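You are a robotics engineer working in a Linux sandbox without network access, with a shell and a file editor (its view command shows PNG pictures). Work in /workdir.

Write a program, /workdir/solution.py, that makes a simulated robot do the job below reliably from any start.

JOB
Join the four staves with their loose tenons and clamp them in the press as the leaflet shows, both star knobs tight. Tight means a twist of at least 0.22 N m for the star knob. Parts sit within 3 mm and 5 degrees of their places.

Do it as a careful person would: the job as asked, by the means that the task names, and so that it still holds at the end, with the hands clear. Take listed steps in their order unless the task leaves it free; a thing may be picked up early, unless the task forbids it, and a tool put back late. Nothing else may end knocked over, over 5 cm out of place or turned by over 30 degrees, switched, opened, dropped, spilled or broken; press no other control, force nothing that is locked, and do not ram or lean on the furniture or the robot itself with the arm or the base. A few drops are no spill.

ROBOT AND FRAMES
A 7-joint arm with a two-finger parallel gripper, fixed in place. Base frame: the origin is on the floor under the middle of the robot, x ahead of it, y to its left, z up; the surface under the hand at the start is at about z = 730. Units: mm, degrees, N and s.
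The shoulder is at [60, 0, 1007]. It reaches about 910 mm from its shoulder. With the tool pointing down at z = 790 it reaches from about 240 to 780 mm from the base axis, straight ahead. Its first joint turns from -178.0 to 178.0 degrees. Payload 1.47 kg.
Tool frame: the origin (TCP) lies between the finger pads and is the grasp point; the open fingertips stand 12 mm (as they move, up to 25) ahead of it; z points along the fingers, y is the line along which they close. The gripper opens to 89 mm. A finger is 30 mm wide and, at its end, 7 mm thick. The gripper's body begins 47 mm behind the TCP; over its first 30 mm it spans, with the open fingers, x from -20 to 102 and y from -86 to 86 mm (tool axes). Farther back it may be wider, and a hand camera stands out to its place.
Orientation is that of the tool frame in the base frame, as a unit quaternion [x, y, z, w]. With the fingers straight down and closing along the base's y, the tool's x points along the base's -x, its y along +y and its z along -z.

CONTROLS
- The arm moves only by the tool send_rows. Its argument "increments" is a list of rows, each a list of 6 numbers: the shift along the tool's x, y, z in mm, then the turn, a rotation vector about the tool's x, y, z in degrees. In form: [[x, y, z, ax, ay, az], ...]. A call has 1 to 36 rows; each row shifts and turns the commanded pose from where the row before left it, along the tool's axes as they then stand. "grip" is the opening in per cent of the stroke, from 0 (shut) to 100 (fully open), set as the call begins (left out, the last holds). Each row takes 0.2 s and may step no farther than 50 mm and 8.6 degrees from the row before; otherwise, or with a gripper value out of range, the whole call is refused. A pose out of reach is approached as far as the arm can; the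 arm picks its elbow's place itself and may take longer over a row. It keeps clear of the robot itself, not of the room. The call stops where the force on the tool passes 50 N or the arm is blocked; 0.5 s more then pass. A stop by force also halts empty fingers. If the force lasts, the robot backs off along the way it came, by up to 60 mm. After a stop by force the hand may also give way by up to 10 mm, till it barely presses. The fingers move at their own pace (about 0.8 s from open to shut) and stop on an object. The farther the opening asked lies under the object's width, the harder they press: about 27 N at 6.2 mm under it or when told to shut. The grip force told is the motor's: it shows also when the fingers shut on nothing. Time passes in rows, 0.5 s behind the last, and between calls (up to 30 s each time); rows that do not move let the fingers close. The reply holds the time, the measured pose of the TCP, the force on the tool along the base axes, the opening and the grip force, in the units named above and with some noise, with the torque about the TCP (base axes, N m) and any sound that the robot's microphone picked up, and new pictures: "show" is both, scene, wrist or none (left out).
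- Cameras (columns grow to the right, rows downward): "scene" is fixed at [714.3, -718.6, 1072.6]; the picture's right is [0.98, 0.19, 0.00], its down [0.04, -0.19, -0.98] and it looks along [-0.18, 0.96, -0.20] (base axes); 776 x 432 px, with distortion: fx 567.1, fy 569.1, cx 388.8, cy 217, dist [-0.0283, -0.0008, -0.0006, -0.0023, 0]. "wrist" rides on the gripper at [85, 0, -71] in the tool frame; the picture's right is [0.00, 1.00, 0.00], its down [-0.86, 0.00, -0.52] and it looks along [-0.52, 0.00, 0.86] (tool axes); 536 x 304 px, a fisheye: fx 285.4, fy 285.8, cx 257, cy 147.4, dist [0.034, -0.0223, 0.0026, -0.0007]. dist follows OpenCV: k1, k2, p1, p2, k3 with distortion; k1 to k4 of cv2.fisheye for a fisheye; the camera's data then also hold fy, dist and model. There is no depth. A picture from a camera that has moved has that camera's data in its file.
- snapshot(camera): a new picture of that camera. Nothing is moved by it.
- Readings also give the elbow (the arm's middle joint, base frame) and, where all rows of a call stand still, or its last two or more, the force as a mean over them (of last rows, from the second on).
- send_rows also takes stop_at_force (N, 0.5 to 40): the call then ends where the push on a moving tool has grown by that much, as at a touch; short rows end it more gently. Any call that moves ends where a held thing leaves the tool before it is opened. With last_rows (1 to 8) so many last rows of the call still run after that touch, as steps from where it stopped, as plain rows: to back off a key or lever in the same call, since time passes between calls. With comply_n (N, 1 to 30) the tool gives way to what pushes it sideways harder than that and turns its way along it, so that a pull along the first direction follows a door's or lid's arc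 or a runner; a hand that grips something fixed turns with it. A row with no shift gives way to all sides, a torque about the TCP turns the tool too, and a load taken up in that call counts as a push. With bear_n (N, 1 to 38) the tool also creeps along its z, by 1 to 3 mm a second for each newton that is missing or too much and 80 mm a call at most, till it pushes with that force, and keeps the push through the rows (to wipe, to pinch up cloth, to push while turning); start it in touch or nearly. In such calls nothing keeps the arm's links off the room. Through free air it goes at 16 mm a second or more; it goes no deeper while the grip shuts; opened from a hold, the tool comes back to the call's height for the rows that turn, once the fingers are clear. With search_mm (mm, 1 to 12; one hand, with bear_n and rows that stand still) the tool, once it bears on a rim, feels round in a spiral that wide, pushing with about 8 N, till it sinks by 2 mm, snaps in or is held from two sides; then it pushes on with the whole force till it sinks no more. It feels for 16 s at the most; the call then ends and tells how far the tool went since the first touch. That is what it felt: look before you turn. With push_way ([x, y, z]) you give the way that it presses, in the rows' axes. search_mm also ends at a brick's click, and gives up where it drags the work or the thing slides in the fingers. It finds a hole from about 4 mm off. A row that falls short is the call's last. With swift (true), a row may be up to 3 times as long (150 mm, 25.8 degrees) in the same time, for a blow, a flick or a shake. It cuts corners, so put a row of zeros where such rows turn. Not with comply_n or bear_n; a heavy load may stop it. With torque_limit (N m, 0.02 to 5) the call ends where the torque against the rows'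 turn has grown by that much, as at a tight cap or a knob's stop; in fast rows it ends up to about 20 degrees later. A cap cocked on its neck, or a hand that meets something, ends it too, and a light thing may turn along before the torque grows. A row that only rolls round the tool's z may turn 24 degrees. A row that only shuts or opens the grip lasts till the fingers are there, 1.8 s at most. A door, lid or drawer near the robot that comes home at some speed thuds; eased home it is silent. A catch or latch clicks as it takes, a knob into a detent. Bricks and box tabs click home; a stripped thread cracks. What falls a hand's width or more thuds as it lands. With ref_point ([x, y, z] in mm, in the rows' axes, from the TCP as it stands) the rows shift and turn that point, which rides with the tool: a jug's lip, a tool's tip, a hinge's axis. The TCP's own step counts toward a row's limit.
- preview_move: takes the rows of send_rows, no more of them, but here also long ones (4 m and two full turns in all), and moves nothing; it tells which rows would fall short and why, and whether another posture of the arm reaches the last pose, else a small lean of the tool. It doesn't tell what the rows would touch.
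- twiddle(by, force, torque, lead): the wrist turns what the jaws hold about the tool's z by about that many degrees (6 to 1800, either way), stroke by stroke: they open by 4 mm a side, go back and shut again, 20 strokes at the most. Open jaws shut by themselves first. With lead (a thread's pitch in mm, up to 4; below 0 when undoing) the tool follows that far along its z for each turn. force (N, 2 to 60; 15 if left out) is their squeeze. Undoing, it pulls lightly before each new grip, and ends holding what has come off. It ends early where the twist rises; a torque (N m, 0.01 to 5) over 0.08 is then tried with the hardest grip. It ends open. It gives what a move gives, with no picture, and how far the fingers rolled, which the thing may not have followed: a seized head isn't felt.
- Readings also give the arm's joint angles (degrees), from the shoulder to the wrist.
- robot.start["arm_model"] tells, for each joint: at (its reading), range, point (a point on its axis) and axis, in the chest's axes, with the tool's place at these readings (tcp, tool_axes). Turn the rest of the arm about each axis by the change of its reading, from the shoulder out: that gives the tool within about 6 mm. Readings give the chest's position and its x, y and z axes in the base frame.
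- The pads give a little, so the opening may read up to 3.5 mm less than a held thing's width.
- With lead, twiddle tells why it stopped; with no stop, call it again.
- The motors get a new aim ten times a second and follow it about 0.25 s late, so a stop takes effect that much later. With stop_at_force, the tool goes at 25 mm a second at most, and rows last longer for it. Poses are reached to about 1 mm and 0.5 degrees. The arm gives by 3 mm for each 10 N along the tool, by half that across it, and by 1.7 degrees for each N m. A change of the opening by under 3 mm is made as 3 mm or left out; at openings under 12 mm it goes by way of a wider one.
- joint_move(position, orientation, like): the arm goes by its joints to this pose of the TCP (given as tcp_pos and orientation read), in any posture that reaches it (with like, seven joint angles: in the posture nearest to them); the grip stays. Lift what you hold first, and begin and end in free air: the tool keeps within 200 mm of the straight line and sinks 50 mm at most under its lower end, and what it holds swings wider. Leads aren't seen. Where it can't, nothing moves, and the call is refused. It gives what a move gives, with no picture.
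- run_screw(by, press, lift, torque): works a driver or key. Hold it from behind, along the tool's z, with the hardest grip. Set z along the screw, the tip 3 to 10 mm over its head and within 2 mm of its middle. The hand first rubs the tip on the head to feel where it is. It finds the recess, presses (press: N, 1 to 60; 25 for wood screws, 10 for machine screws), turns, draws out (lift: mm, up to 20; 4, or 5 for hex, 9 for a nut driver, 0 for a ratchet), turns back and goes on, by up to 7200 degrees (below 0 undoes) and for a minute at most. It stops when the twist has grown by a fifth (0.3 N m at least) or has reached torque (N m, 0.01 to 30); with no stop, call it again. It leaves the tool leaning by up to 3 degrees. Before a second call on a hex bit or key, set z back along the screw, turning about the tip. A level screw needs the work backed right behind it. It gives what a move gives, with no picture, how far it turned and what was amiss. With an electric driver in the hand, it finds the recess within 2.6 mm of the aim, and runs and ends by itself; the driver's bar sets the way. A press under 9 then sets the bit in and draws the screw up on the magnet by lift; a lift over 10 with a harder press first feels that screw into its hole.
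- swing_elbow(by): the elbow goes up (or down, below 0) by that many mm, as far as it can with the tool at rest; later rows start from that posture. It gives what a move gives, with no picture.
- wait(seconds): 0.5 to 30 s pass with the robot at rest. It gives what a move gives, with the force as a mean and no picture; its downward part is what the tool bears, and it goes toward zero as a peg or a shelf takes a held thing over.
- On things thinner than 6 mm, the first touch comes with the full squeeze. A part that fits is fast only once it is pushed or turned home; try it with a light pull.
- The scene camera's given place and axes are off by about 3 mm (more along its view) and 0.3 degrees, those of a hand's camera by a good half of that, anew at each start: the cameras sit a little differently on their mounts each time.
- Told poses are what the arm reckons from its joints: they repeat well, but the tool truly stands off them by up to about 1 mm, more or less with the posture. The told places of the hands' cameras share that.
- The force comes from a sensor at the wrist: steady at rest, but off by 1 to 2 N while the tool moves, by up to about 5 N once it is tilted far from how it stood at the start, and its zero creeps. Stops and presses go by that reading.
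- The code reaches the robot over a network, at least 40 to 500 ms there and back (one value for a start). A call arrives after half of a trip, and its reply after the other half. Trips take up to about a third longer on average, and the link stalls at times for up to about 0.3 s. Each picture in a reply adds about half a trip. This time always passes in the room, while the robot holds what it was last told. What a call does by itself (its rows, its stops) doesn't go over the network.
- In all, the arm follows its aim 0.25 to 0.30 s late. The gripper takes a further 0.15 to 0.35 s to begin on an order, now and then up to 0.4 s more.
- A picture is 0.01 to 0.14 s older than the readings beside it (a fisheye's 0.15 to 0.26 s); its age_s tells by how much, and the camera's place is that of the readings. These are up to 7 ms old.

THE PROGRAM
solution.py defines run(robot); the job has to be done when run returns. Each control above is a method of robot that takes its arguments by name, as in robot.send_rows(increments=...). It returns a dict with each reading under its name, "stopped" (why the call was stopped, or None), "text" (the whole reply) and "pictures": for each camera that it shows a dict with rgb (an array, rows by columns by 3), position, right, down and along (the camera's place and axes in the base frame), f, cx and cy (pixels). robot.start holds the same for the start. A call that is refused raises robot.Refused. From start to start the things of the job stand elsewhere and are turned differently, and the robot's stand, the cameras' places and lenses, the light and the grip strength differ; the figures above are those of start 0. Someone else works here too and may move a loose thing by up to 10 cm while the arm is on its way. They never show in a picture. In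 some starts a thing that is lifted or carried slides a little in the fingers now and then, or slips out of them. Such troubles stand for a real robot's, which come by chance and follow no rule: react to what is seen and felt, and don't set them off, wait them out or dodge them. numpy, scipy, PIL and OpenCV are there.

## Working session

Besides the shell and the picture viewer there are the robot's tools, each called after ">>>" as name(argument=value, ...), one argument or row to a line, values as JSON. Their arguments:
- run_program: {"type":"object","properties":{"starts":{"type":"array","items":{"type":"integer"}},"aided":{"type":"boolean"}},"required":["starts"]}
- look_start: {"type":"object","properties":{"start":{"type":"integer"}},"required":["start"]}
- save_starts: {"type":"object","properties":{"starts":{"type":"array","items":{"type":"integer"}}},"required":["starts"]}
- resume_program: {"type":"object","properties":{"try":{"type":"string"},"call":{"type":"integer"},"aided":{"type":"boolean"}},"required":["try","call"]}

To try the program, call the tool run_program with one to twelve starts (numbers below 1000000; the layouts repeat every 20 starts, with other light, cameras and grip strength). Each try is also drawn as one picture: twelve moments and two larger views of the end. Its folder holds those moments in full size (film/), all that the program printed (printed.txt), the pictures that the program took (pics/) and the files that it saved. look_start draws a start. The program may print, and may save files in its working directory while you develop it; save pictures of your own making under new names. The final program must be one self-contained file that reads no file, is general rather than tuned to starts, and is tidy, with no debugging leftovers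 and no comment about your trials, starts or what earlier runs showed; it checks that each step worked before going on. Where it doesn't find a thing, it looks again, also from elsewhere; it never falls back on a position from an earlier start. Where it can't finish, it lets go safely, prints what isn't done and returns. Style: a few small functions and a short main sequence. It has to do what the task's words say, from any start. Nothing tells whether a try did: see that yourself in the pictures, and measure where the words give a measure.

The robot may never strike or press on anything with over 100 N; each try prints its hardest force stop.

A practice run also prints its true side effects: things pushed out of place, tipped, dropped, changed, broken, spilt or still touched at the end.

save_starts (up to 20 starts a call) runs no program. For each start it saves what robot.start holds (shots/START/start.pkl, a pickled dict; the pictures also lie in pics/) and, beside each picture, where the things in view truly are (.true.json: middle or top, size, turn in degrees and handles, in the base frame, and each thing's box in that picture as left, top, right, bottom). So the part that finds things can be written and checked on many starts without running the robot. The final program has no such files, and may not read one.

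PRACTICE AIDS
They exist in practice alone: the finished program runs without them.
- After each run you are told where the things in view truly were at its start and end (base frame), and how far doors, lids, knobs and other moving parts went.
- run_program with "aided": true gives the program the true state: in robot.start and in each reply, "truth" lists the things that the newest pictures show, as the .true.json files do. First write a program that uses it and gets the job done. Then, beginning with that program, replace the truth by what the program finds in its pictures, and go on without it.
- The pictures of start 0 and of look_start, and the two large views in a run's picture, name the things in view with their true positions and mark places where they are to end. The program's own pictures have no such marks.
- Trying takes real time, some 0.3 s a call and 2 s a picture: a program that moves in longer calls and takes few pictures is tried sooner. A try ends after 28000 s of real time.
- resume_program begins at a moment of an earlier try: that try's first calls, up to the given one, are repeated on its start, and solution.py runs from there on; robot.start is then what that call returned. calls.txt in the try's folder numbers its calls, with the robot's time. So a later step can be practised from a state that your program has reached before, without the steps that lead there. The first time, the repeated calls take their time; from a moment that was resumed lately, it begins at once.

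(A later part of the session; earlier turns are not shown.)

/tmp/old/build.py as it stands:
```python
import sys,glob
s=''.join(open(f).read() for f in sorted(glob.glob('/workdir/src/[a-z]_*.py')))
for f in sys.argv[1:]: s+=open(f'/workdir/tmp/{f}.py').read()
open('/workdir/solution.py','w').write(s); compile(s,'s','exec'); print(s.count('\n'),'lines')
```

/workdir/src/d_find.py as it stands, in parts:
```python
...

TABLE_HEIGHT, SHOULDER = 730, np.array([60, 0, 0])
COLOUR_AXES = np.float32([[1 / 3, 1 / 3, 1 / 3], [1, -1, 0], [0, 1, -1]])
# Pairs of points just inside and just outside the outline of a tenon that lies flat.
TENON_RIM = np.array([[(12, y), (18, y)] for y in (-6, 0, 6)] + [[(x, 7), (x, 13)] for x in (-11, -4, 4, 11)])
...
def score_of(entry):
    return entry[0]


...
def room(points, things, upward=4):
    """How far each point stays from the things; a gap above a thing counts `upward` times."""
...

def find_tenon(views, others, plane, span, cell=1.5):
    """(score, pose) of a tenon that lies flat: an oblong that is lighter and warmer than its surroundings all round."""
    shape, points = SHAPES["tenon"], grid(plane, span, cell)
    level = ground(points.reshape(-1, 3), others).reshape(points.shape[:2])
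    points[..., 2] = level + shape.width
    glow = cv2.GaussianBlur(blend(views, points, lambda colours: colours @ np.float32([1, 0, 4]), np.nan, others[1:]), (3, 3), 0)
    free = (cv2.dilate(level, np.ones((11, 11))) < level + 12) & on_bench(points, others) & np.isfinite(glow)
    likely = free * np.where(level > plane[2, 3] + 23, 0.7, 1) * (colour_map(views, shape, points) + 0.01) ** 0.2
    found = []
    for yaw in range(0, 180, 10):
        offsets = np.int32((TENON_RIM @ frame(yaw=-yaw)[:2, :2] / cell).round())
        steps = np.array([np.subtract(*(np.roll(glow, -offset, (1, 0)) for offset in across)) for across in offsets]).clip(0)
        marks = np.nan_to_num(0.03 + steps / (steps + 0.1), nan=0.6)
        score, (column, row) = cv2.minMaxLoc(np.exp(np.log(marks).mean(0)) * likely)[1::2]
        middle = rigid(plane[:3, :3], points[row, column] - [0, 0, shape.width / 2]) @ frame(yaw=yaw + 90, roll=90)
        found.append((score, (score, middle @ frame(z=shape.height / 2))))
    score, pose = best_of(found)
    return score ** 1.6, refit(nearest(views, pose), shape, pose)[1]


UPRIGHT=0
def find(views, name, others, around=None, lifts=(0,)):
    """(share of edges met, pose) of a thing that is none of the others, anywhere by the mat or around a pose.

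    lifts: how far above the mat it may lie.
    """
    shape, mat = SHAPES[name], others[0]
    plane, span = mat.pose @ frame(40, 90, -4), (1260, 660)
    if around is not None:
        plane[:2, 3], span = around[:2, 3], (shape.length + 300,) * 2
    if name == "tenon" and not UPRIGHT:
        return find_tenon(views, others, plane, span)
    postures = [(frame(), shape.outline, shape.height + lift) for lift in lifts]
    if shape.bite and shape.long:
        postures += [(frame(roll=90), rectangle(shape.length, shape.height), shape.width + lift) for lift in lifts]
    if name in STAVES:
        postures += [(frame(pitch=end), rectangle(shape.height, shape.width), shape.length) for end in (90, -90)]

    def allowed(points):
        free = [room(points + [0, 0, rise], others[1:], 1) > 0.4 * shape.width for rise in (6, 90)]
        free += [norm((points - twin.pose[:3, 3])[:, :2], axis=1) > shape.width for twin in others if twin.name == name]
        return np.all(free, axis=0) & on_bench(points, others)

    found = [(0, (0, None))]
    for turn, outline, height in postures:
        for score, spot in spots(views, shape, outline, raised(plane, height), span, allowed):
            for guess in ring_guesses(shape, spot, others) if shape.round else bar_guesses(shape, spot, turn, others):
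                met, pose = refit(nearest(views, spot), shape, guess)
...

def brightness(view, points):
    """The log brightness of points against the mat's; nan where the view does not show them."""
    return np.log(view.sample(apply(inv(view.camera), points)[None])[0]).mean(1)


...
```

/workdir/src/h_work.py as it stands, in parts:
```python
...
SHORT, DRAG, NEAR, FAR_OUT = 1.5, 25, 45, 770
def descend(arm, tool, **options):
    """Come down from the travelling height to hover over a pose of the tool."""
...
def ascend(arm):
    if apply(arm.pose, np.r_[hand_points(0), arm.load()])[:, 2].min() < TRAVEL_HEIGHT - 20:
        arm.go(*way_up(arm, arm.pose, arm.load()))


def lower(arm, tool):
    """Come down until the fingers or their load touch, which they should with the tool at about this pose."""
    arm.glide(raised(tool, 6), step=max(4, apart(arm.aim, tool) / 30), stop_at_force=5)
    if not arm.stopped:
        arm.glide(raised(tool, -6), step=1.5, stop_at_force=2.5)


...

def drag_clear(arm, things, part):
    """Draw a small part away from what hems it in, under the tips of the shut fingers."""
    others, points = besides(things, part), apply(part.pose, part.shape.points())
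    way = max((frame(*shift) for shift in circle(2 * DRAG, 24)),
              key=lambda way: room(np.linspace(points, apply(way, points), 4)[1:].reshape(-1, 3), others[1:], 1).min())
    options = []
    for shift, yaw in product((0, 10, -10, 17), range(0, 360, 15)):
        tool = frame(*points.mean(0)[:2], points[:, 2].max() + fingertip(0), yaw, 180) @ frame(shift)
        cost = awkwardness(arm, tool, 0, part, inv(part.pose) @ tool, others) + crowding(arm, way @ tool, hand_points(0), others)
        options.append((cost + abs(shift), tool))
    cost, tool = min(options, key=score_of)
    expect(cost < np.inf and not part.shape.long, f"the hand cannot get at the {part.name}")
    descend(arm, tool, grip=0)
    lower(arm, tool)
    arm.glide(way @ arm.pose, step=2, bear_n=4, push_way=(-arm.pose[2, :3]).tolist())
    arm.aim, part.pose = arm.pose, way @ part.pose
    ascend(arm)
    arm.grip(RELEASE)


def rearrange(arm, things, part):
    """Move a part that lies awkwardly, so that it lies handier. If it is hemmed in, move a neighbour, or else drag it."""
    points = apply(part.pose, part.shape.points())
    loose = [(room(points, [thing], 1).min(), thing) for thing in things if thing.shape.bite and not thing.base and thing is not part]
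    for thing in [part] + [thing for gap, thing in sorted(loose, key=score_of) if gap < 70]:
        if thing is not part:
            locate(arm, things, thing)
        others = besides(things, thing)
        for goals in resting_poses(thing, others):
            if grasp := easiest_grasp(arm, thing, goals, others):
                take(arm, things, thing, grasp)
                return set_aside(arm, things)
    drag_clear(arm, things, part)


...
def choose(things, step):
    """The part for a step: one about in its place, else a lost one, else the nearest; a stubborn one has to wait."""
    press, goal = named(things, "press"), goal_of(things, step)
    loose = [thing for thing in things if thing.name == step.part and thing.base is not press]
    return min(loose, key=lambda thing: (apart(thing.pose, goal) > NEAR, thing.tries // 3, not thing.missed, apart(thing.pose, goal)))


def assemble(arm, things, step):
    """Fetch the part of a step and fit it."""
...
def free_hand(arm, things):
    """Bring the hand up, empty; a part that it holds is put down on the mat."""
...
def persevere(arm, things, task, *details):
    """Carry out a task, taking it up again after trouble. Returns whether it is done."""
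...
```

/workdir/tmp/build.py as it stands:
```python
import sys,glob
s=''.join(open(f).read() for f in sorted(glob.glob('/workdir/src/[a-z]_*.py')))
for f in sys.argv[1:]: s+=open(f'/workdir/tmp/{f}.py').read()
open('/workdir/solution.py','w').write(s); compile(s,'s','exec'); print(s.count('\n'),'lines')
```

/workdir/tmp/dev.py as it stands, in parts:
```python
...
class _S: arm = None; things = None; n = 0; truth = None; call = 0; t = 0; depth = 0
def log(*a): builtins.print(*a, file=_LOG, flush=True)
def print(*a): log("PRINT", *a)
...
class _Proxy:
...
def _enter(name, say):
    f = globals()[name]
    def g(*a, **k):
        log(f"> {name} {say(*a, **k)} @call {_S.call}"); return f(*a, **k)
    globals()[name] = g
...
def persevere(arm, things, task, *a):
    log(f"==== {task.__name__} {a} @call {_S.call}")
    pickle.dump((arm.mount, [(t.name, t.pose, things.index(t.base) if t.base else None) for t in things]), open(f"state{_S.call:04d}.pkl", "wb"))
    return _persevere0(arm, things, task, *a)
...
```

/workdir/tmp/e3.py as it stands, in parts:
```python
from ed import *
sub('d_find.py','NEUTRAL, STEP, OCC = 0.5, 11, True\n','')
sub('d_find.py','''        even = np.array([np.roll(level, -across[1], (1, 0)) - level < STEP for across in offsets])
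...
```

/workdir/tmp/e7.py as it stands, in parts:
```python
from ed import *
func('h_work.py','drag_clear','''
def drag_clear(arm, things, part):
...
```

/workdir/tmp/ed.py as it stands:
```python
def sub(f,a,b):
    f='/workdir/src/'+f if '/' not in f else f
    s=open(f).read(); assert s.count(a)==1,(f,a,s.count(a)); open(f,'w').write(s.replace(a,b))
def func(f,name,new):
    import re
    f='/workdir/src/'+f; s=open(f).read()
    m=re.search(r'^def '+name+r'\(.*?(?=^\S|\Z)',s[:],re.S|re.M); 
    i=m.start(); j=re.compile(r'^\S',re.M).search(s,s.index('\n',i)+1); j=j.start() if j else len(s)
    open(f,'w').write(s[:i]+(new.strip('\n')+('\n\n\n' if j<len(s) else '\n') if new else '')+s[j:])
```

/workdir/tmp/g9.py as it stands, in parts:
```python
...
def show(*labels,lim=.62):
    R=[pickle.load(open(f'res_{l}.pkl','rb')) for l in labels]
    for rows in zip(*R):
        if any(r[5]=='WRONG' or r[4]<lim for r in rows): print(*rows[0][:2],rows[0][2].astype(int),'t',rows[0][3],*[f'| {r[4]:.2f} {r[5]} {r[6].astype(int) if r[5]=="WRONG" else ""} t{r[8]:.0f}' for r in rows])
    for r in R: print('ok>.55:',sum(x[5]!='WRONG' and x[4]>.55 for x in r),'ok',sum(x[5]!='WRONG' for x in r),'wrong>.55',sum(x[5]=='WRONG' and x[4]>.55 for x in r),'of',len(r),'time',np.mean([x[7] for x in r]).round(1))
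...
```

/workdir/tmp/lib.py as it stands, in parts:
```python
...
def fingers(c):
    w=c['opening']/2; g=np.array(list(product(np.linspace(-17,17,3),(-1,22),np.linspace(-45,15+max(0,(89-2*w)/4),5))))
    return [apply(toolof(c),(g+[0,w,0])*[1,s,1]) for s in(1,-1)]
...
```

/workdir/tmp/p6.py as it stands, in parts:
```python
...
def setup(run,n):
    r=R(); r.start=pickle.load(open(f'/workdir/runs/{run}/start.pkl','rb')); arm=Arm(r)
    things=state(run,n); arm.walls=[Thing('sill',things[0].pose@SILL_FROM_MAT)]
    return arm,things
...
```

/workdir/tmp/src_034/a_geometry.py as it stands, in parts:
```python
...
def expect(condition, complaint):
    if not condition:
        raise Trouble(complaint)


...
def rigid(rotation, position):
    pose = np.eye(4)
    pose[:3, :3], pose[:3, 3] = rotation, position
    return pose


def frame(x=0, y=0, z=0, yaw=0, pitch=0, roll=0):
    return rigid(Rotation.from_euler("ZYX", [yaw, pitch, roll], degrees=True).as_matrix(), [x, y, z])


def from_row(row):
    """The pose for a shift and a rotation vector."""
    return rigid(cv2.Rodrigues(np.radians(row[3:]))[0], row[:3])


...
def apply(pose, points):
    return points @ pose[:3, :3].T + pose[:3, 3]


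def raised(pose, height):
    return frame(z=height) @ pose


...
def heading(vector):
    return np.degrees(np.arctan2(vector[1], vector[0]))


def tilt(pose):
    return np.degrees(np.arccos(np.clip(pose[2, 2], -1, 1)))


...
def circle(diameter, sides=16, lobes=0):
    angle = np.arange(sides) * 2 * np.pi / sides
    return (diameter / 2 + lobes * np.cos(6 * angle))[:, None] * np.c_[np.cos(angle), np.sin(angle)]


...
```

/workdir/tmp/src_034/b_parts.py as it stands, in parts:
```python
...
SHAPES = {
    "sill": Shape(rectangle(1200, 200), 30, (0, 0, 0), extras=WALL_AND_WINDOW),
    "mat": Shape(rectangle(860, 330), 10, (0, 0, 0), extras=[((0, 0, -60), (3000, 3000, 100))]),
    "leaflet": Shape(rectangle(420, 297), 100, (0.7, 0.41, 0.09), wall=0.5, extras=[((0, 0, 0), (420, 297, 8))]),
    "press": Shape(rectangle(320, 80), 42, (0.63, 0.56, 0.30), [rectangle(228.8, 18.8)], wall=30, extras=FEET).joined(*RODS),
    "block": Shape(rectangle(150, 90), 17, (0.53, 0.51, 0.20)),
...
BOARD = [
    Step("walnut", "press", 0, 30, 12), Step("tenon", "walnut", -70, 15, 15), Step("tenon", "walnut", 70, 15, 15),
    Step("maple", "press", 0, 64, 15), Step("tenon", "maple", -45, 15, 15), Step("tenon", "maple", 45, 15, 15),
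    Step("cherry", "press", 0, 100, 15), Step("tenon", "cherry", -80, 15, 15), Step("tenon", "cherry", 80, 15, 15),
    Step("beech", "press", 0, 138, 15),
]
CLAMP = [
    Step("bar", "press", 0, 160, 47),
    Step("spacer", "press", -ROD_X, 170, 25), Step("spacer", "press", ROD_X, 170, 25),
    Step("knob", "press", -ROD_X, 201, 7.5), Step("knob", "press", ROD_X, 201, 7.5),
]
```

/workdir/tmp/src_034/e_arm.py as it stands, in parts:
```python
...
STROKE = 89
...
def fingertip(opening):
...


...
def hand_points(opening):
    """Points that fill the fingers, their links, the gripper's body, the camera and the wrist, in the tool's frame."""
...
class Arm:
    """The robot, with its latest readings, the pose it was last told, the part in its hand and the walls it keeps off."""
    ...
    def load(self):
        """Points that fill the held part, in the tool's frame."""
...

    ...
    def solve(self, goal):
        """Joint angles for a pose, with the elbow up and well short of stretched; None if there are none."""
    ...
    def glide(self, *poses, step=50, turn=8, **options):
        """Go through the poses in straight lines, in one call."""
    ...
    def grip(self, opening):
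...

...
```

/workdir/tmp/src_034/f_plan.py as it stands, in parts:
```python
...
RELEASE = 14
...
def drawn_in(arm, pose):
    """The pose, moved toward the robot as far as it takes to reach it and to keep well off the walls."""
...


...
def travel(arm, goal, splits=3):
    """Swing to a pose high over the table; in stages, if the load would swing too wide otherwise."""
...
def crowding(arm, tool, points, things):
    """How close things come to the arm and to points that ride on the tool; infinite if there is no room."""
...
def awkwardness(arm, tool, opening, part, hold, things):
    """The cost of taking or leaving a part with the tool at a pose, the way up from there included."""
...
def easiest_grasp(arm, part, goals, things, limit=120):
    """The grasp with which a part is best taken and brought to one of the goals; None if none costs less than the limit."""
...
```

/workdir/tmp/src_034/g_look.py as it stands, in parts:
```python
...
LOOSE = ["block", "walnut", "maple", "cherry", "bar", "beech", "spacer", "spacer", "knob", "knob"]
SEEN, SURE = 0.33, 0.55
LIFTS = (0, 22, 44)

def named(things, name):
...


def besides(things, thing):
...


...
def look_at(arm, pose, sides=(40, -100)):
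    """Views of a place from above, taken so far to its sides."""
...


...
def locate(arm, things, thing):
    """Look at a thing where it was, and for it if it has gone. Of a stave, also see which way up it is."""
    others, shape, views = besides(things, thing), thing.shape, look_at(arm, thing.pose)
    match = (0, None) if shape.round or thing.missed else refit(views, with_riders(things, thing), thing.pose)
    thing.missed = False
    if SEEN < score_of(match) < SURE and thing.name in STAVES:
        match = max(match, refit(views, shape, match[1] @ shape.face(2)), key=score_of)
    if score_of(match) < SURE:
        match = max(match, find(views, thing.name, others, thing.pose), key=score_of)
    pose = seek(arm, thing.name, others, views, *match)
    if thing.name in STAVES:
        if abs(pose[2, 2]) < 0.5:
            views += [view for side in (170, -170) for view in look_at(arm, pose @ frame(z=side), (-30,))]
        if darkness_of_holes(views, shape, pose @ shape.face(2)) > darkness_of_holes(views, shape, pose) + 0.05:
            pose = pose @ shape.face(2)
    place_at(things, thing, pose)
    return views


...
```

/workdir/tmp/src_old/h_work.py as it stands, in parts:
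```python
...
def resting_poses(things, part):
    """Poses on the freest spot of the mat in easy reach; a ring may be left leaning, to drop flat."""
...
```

```bash
cd /workdir/tmp; cat > e4.py <<'E'
from ed import *
sub('d_find.py','UPRIGHT=0\n','')
sub('d_find.py','def find_tenon(','def find_lying_tenon(')
sub('d_find.py','''def find(views, name, others, around=None, lifts=(0,)):
    """(share of edges met, pose) of a thing that is none of the others, anywhere by the mat or around a pose.

    lifts: how far above the mat it may lie.
    """
    shape, mat = SHAPES[name], others[0]
    plane, span = mat.pose @ frame(40, 90, -4), (1260, 660)
    if around is not None:
        plane[:2, 3], span = around[:2, 3], (shape.length + 300,) * 2
    if name == "tenon" and not UPRIGHT:
        return find_tenon(views, others, plane, span)
''','''def find_by_outline(views, name, others, plane, span, lifts):
    """(share of edges met, pose) of a thing in any of its postures, found by the colour and outline of its top."""
    shape = SHAPES[name]
''')
sub('d_find.py','''def brightness(''','''def find(views, name, others, around=None, lifts=(0,)):
    """(score, pose) of a thing that is none of the others, anywhere on the bench or around a pose.

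    lifts: how far above the mat it may lie.
    """
    plane, span = others[0].pose @ frame(40, 90, -4), (1260, 660)
    if around is not None:
        plane[:2, 3], span = around[:2, 3], (SHAPES[name].length + 300,) * 2
    if name != "tenon":
        return find_by_outline(views, name, others, plane, span, lifts)
    lying = find_lying_tenon(views, others, plane, span)
    if score_of(lying) < SURE and around is not None:
        met, pose = find_by_outline(views, name, others, plane, span, (0,))
        if met > SURE and pose[2, 3] < plane[2, 3] + 40:
            return met, pose
    return lying


def brightness(''')
sub('g_look.py','SEEN, SURE = 0.33, 0.55\n','')
sub('d_find.py','TABLE_HEIGHT, SHOULDER = 730, np.array([60, 0, 0])\n','TABLE_HEIGHT, SHOULDER = 730, np.array([60, 0, 0])\nSEEN, SURE = 0.33, 0.55\n')
sub('g_look.py','''    others, shape, views = besides(things, thing), thing.shape, look_at(arm, thing.pose)
''','''    elsewhere = frame(*np.random.uniform(-45, 45, 2) * (thing.tries > 2))
    others, shape, views = besides(things, thing), thing.shape, look_at(arm, elsewhere @ thing.pose)
''')
func('h_work.py','drag_clear','''
def drag_clear(arm, things, part):
    """Draw a part away from what hems it in, under the tips of the shut fingers. These may first land on something low."""
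    others, points = besides(things, part), apply(part.pose, part.shape.points())
    way = max((frame(*shift) for shift in circle(2 * DRAG, 24)),
              key=lambda way: room(np.linspace(points, apply(way, points), 4)[1:].reshape(-1, 3), others[1:], 1).min())
    options = []
    for shift, yaw in product((0, 10, -10, 17), range(0, 360, 15)):
        tool = frame(*points.mean(0)[:2], points[:, 2].max() + fingertip(0), yaw, 180) @ frame(shift)
        above, hand = raised(tool, 10), hand_points(0)
        cost = awkwardness(arm, above, 0, part, inv(part.pose) @ tool, others) + crowding(arm, way @ above, hand, others)
        options.append((cost + min(crowding(arm, tool, hand, others), 40) + abs(shift), tool))
    cost, tool = min(options, key=score_of)
    expect(cost < np.inf, f"the hand cannot get at the {part.name}")
    descend(arm, tool, grip=0)
    lower(arm, tool)
    arm.glide(way @ arm.pose, step=2, bear_n=4, push_way=(-arm.pose[2, :3]).tolist())
    arm.aim, part.pose = arm.pose, way @ part.pose
    ascend(arm)
    arm.grip(RELEASE)
''')
E
python e4.py; cat > r8.py <<'E'
from p6 import *
import lib
class Stop(Exception): pass
def d(arm,tool,**k):
    import inspect; L=inspect.currentframe().f_back.f_locals
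    print('  tool',tool[:3,3],'cam',round(heading(tool[:,0])),'cost',round(L['cost']),'way',L['way'][:2,3],'mat',things[0].pose[:3,:3].T@L['way'][:3,3]); raise Stop
lib.descend=d
def go(part):
    others=besides(things,part); t0=time.time()
    g=next((g for goals in resting_poses(part,others) if (g:=easiest_grasp(arm,part,goals,others))),None)
    print(part.name,part.pose[:3,3],g and (round(g.cost),round(180-tilt(g.hold)),g.width),round(time.time()-t0))
    if not g:
        try: drag_clear(arm,things,part)
        except (Stop,Trouble) as e: print('  ',repr(e))
arm,things=setup('034_start503',164); part=[t for t in things if t.name=='tenon' and abs(t.pose[0,3]-516)>20 and t.pose[1,3]>-70 and t.base.name=='block'][0]; part.base=None
for x in(584.6,589,600,612):
    part.pose=frame(x,54.8,743.4,-1,roll=90); go(part)
arm,things=setup('034_start504',350); part=named(things,'cherry'); part.base=None
for s in (0,12,25):
    part.pose=frame(*-s*things[0].pose[:2,1])@frame(462.2,539,749.6,-44.8,roll=90); go(part)
arm,things=setup('034_start500',213); part=[t for t in things if t.name=='tenon' and norm(t.pose[:2,3]-[722,78])<9][0]; part.base=None
part.pose=frame(760,153,743,-137,roll=90)@frame(z=15); go(part)
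E
python r8.py; python g9.py new; python -c "
from g9 import *
show('new',lim=.55)"
```

```text
tenon [584.6  54.8 743.4] None 3
  tool [584.87  70.04 771.4 ] cam 165 cost 48 way [25.  0.] mat [ 0. 25. -0.]
   Stop()
tenon [589.   54.8 743.4] None 3
  tool [589.27  70.04 771.4 ] cam 150 cost 47 way [25.  0.] mat [ 0. 25. -0.]
   Stop()
tenon [600.   54.8 743.4] (2, 8, np.float64(30.0)) 4
tenon [612.   54.8 743.4] (22, 45, np.float64(20.0)) 5
cherry [462.2 539.  749.6] None 5
  tool [474.95 551.84 783.6 ] cam -165 cost 1 way [ -0. -25.] mat [ 17.72 -17.63  -0.  ]
   Stop()
cherry [453.69 530.54 749.6 ] None 7
  tool [466.44 543.37 783.6 ] cam -165 cost 3 way [ 17.68 -17.68] mat [25.    0.07 -0.  ]
   Stop()
cherry [444.48 521.37 749.6 ] (10, 24, np.float64(36.0)) 2
tenon [749.77 163.97 743.  ] (55, 16, np.float64(30.0)) 7
0 400 [626 186 785] t 90 | 0.35 ok  t90
2 411 [ 524 -106  785] t 90 | 0.30 WRONG [ 632 -294  733] t90
24 421 [ 512 -206  760] t 90 | 0.40 WRONG [ 525 -196  760] t90
57 443 [542 101 785] t 90 | 0.68 WRONG [548 110 744] t90
76 478 [543  16 755] t 0 | 0.36 WRONG [468  99 765] t90
77 491 [567 -24 743] t 90 | 0.37 ok  t90
94 502 [182 453 756] t 180 | 0.31 WRONG [132 326 733] t90
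106 507 [331 383 755] t 0 | 0.35 other  t90
ok>.55: 99 ok 102 wrong>.55 1 of 107 time 0.7
```

```bash
cd /workdir; cat > tmp/x9.py <<'E'

# ---- repeated forced drops, no assembly
_rng = np.random.default_rng()
_enter("drag_clear", lambda arm, things, part: part.name)
_enter("rearrange", lambda arm, things, part: part.name)
_install0 = install
class _Got(BaseException): pass
def _hold(arm, things, part, step): raise _Got
def _fetch(arm, things, step):
    pickle.dump((arm.mount, [(t.name, t.pose, things.index(t.base) if t.base else None) for t in things]), open(f"state{_S.call:04d}.pkl", "wb"))
    for _ in range(4):
        try:
            free_hand(arm, things); assemble(arm, things, step)
            return "seated"
        except _Got: return "got"
        except Exception as e: print(e if isinstance(e, Trouble) else traceback.format_exc()); arm.aim = arm.pose
    return "FAILED"
def _drop(arm, things, home):
    part = arm.part
    f = 0 if _rng.random() < 0.55 else _rng.uniform(0.1, 1.0)
    place = home + f * (named(things, "press").pose[:3, 3] - home) + _rng.normal(0, 8, 3)
    goal = frame(*(place - part.pose[:3, 3])[:2]) @ part.pose
    d = place - (arm.pose @ inv(arm.hold))[:3, 3]
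    az = heading(place - SHOULDER) - heading(arm.pose[:3, 3] - SHOULDER)
    for yaw in (0, 180, 90, -90):
        tool = frame(*place[:2], arm.pose[2, 3], yaw + (0 if part.shape.long else az)) @ rigid(arm.pose[:3, :3], [0, 0, 0])
        if arm.solve(drawn_in(arm, tool)) is not None: break
    travel(arm, drawn_in(arm, tool))
    h = 0
    if not f:
        h = _rng.uniform(0, 190); low = frame(*place[:2] - arm.pose[:2, 3], -h) @ arm.pose
        if crowding(arm, low, np.r_[hand_points(40), arm.load()], besides(things, part)) < 5: arm.go(low)
    log("DROP", part.name, round(f, 2), round(arm.pose[2, 3]), "@call", _S.call)
    w = arm.opening
    arm.glide(arm.pose @ from_row(np.r_[0, 0, 0, _rng.normal(0, 3 if part.shape.long else 8, 3)]))
    arm.glide(frame(*_rng.normal(0, 8, 2), 30) @ arm.pose, step=7, grip=min(100, 100 * (w + 14) / STROKE))
    part.pose = raised(part.pose, 0) @ frame(0); part.pose[0, 3] += 500
    arm.grip(0)
def run(robot):
    global install
    robot = _Proxy(robot); arm, things = Arm(robot), []
    persevere(arm, things, survey); persevere(arm, things, assemble, BOARD[0])
    install = _hold
    kinds = [BOARD[1], [BOARD[3], BOARD[6], BOARD[9], CLAMP[0]][_rng.integers(4)], BOARD[2], CLAMP[[1, 3][_rng.integers(2)]]]
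    if _rng.random() < 0.5: kinds = [kinds[i] for i in (1, 0, 3, 2)]
    for step in kinds:
        if _S.call > 620: break
        part = choose(things, step); home = part.pose[:3, 3].copy()
        for k in range(4):
            c0 = _S.call; r = _fetch(arm, things, step)
            if k: log("RESULT", step.part, r, "calls", _S.call - c0, "@call", c0)
            if r != "got" or k == 3 or _S.call > 620: break
            try: _drop(arm, things, home)
            except Exception as e: log("drop:", e); arm.aim = arm.pose
        if r == "FAILED": things.remove(choose(things, step))
        with suppress(Exception): free_hand(arm, things)
        for t in things: t.tries = 0
    log("END")
E
python tmp/build.py dev x9; cat tmp/mock.py | head -60; timeout 500 python tmp/mock.py 103 | tail -5; cp -r src tmp/src_035
```

```text
1532 lines
import lib,p1
from p1 import *
import random
class Mock:
    class Refused(Exception): pass
    def __init__(s,n): s.start=pickle.load(open(f'/workdir/shots/{n%20}/start.pkl','rb')); s.pose=rigid(Rotation.from_quat(s.start['orientation']).as_matrix(),s.start['tcp_pos']); s.op=89; s.n=0; s.w=0; s.turn=0
    def reply(s,stop=None):
        s.n+=1; a=s.arm.solve(s.pose)
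        if a is None: print('unreachable',s.pose[:3,3]); a=s.arm.angles
        return dict(orientation=Rotation.from_matrix(s.pose[:3,:3]).as_quat(),tcp_pos=s.pose[:3,3],opening=s.op,finger_force=27*(s.g==0),stopped=stop,moment=[0,0,s.mz],**{'joint angles':a})
    mz=0; g=100; seat=None; lim=[4100,200,0,0,0,0]
    def wait(s,seconds): return s.reply()
    def joint_move(s,position,orientation,like): s.pose=rigid(Rotation.from_quat(orientation).as_matrix(),position); return s.reply()
    def send_rows(s,increments,grip=None,**k):
        assert len(increments)<=36,len(increments)
        if grip is not None: s.mz=0; s.g=grip; s.op=max(grip*.89,s.w if grip==0 else 0)
        if increments[0][5]==2: s.mz+=.2
        for r in increments:
            assert norm(r[:3])<=50 and (norm(r[3:])<=8.6 or r[3:5]==[0,0]),r
            s.pose=s.pose@from_row(np.array(r,float))
            if 'torque_limit' in k:
                s.turn+=r[5]
                if s.turn>s.lim[0]: s.turn=0; s.lim.pop(0); return s.reply('torque grew')
        if k.get('stop_at_force')==3: s.pose=raised(s.pose,-4); return s.reply('force')
        if k.get('stop_at_force') and s.arm.part and s.seat:
            tool,depth=s.seat; d=to_row(inv(tool)@s.pose); h=(s.pose-tool)[2,3]
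            floor=depth if k['stop_at_force']!=5 and (abs(d[1])>4 or random.random()<.6) else 0
            if h<floor: s.pose=raised(s.pose,floor-h); return s.reply('force')
        if 'bear_n' in k and random.random()<.5: s.pose=raised(s.pose,-7); return s.reply('sank')
        return s.reply()
n=int(sys.argv[1]); things=world(n); r=Mock(n); arm=r.arm=Arm(r)
arm.walls=[Thing('sill',things[0].pose@SILL_FROM_MAT)]
s0=lib.seat
def st(arm,goal,depth):
    r.seat=goal@arm.hold,depth
    try: s0(arm,goal,depth)
    finally: r.seat=None
lib.seat=st
class VV: camera=np.eye(4); shows_mat=True
Arm.look=lambda s:VV
lib.fit=lambda v,s,g,*a:(.8,g,0); lib.refit=lambda v,s,g:(.8,g); lib.find=lambda v,n,o,a=None,l=0:(.8,a); lib.tenon_shows=lambda *a:True; lib.fills_hole=lambda v,p:True; lib.darkness_of_holes=lambda *a:0
c0=lib.close_on
def c(arm,things,part,grasp): r.w=grasp.width; return c0(arm,things,part,grasp)
lib.close_on=c
if len(sys.argv)>2:
    m=named(things,'maple'); m.pose=set_down(m.shape,m.pose@frame(roll=float(sys.argv[2])),740)
    t=things[-1]; t.base=None; t.pose=set_down(t.shape,things[0].pose@frame(150,-60,yaw=40,roll=90),740)
    b=named(things,'bar'); b.pose=set_down(b.shape,b.pose@frame(roll=90),740)
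e0=lib.easiest_grasp
def e(arm,part,*a):
    t0=time.time(); g=e0(arm,part,*a)
    if not g or g.cost>3: print('  ',part.name,f't{tilt(part.pose):.0f}',g and f'lean {180-tilt(g.hold):.0f} cost {g.cost:.0f} w{g.width}',f'{time.time()-t0:.1f}s')
    return g
lib.easiest_grasp=e
for task in [*((assemble,s) for s in BOARD),(draw_near,),*((assemble,s) for s in CLAMP),(run_down,JOB[-1]),*((tighten,s) for s in JOB[-2:]*2)]:
    if not persevere(arm,things,*task): print('FAILED',task)
print(r.n,'calls',[round(t.pose[2,3],1) for t in things if t.name=='knob'])
unreachable [ 463.1  -14.7 1068.4]
   maple t0 lean 0 cost 4 w18.0 1.2s
   spacer t0 lean 10 cost 10 w24.0 2.3s
   spacer t0 lean 45 cost 11 w24.0 2.7s
460 calls [np.float64(975.5), np.float64(975.3)]
```

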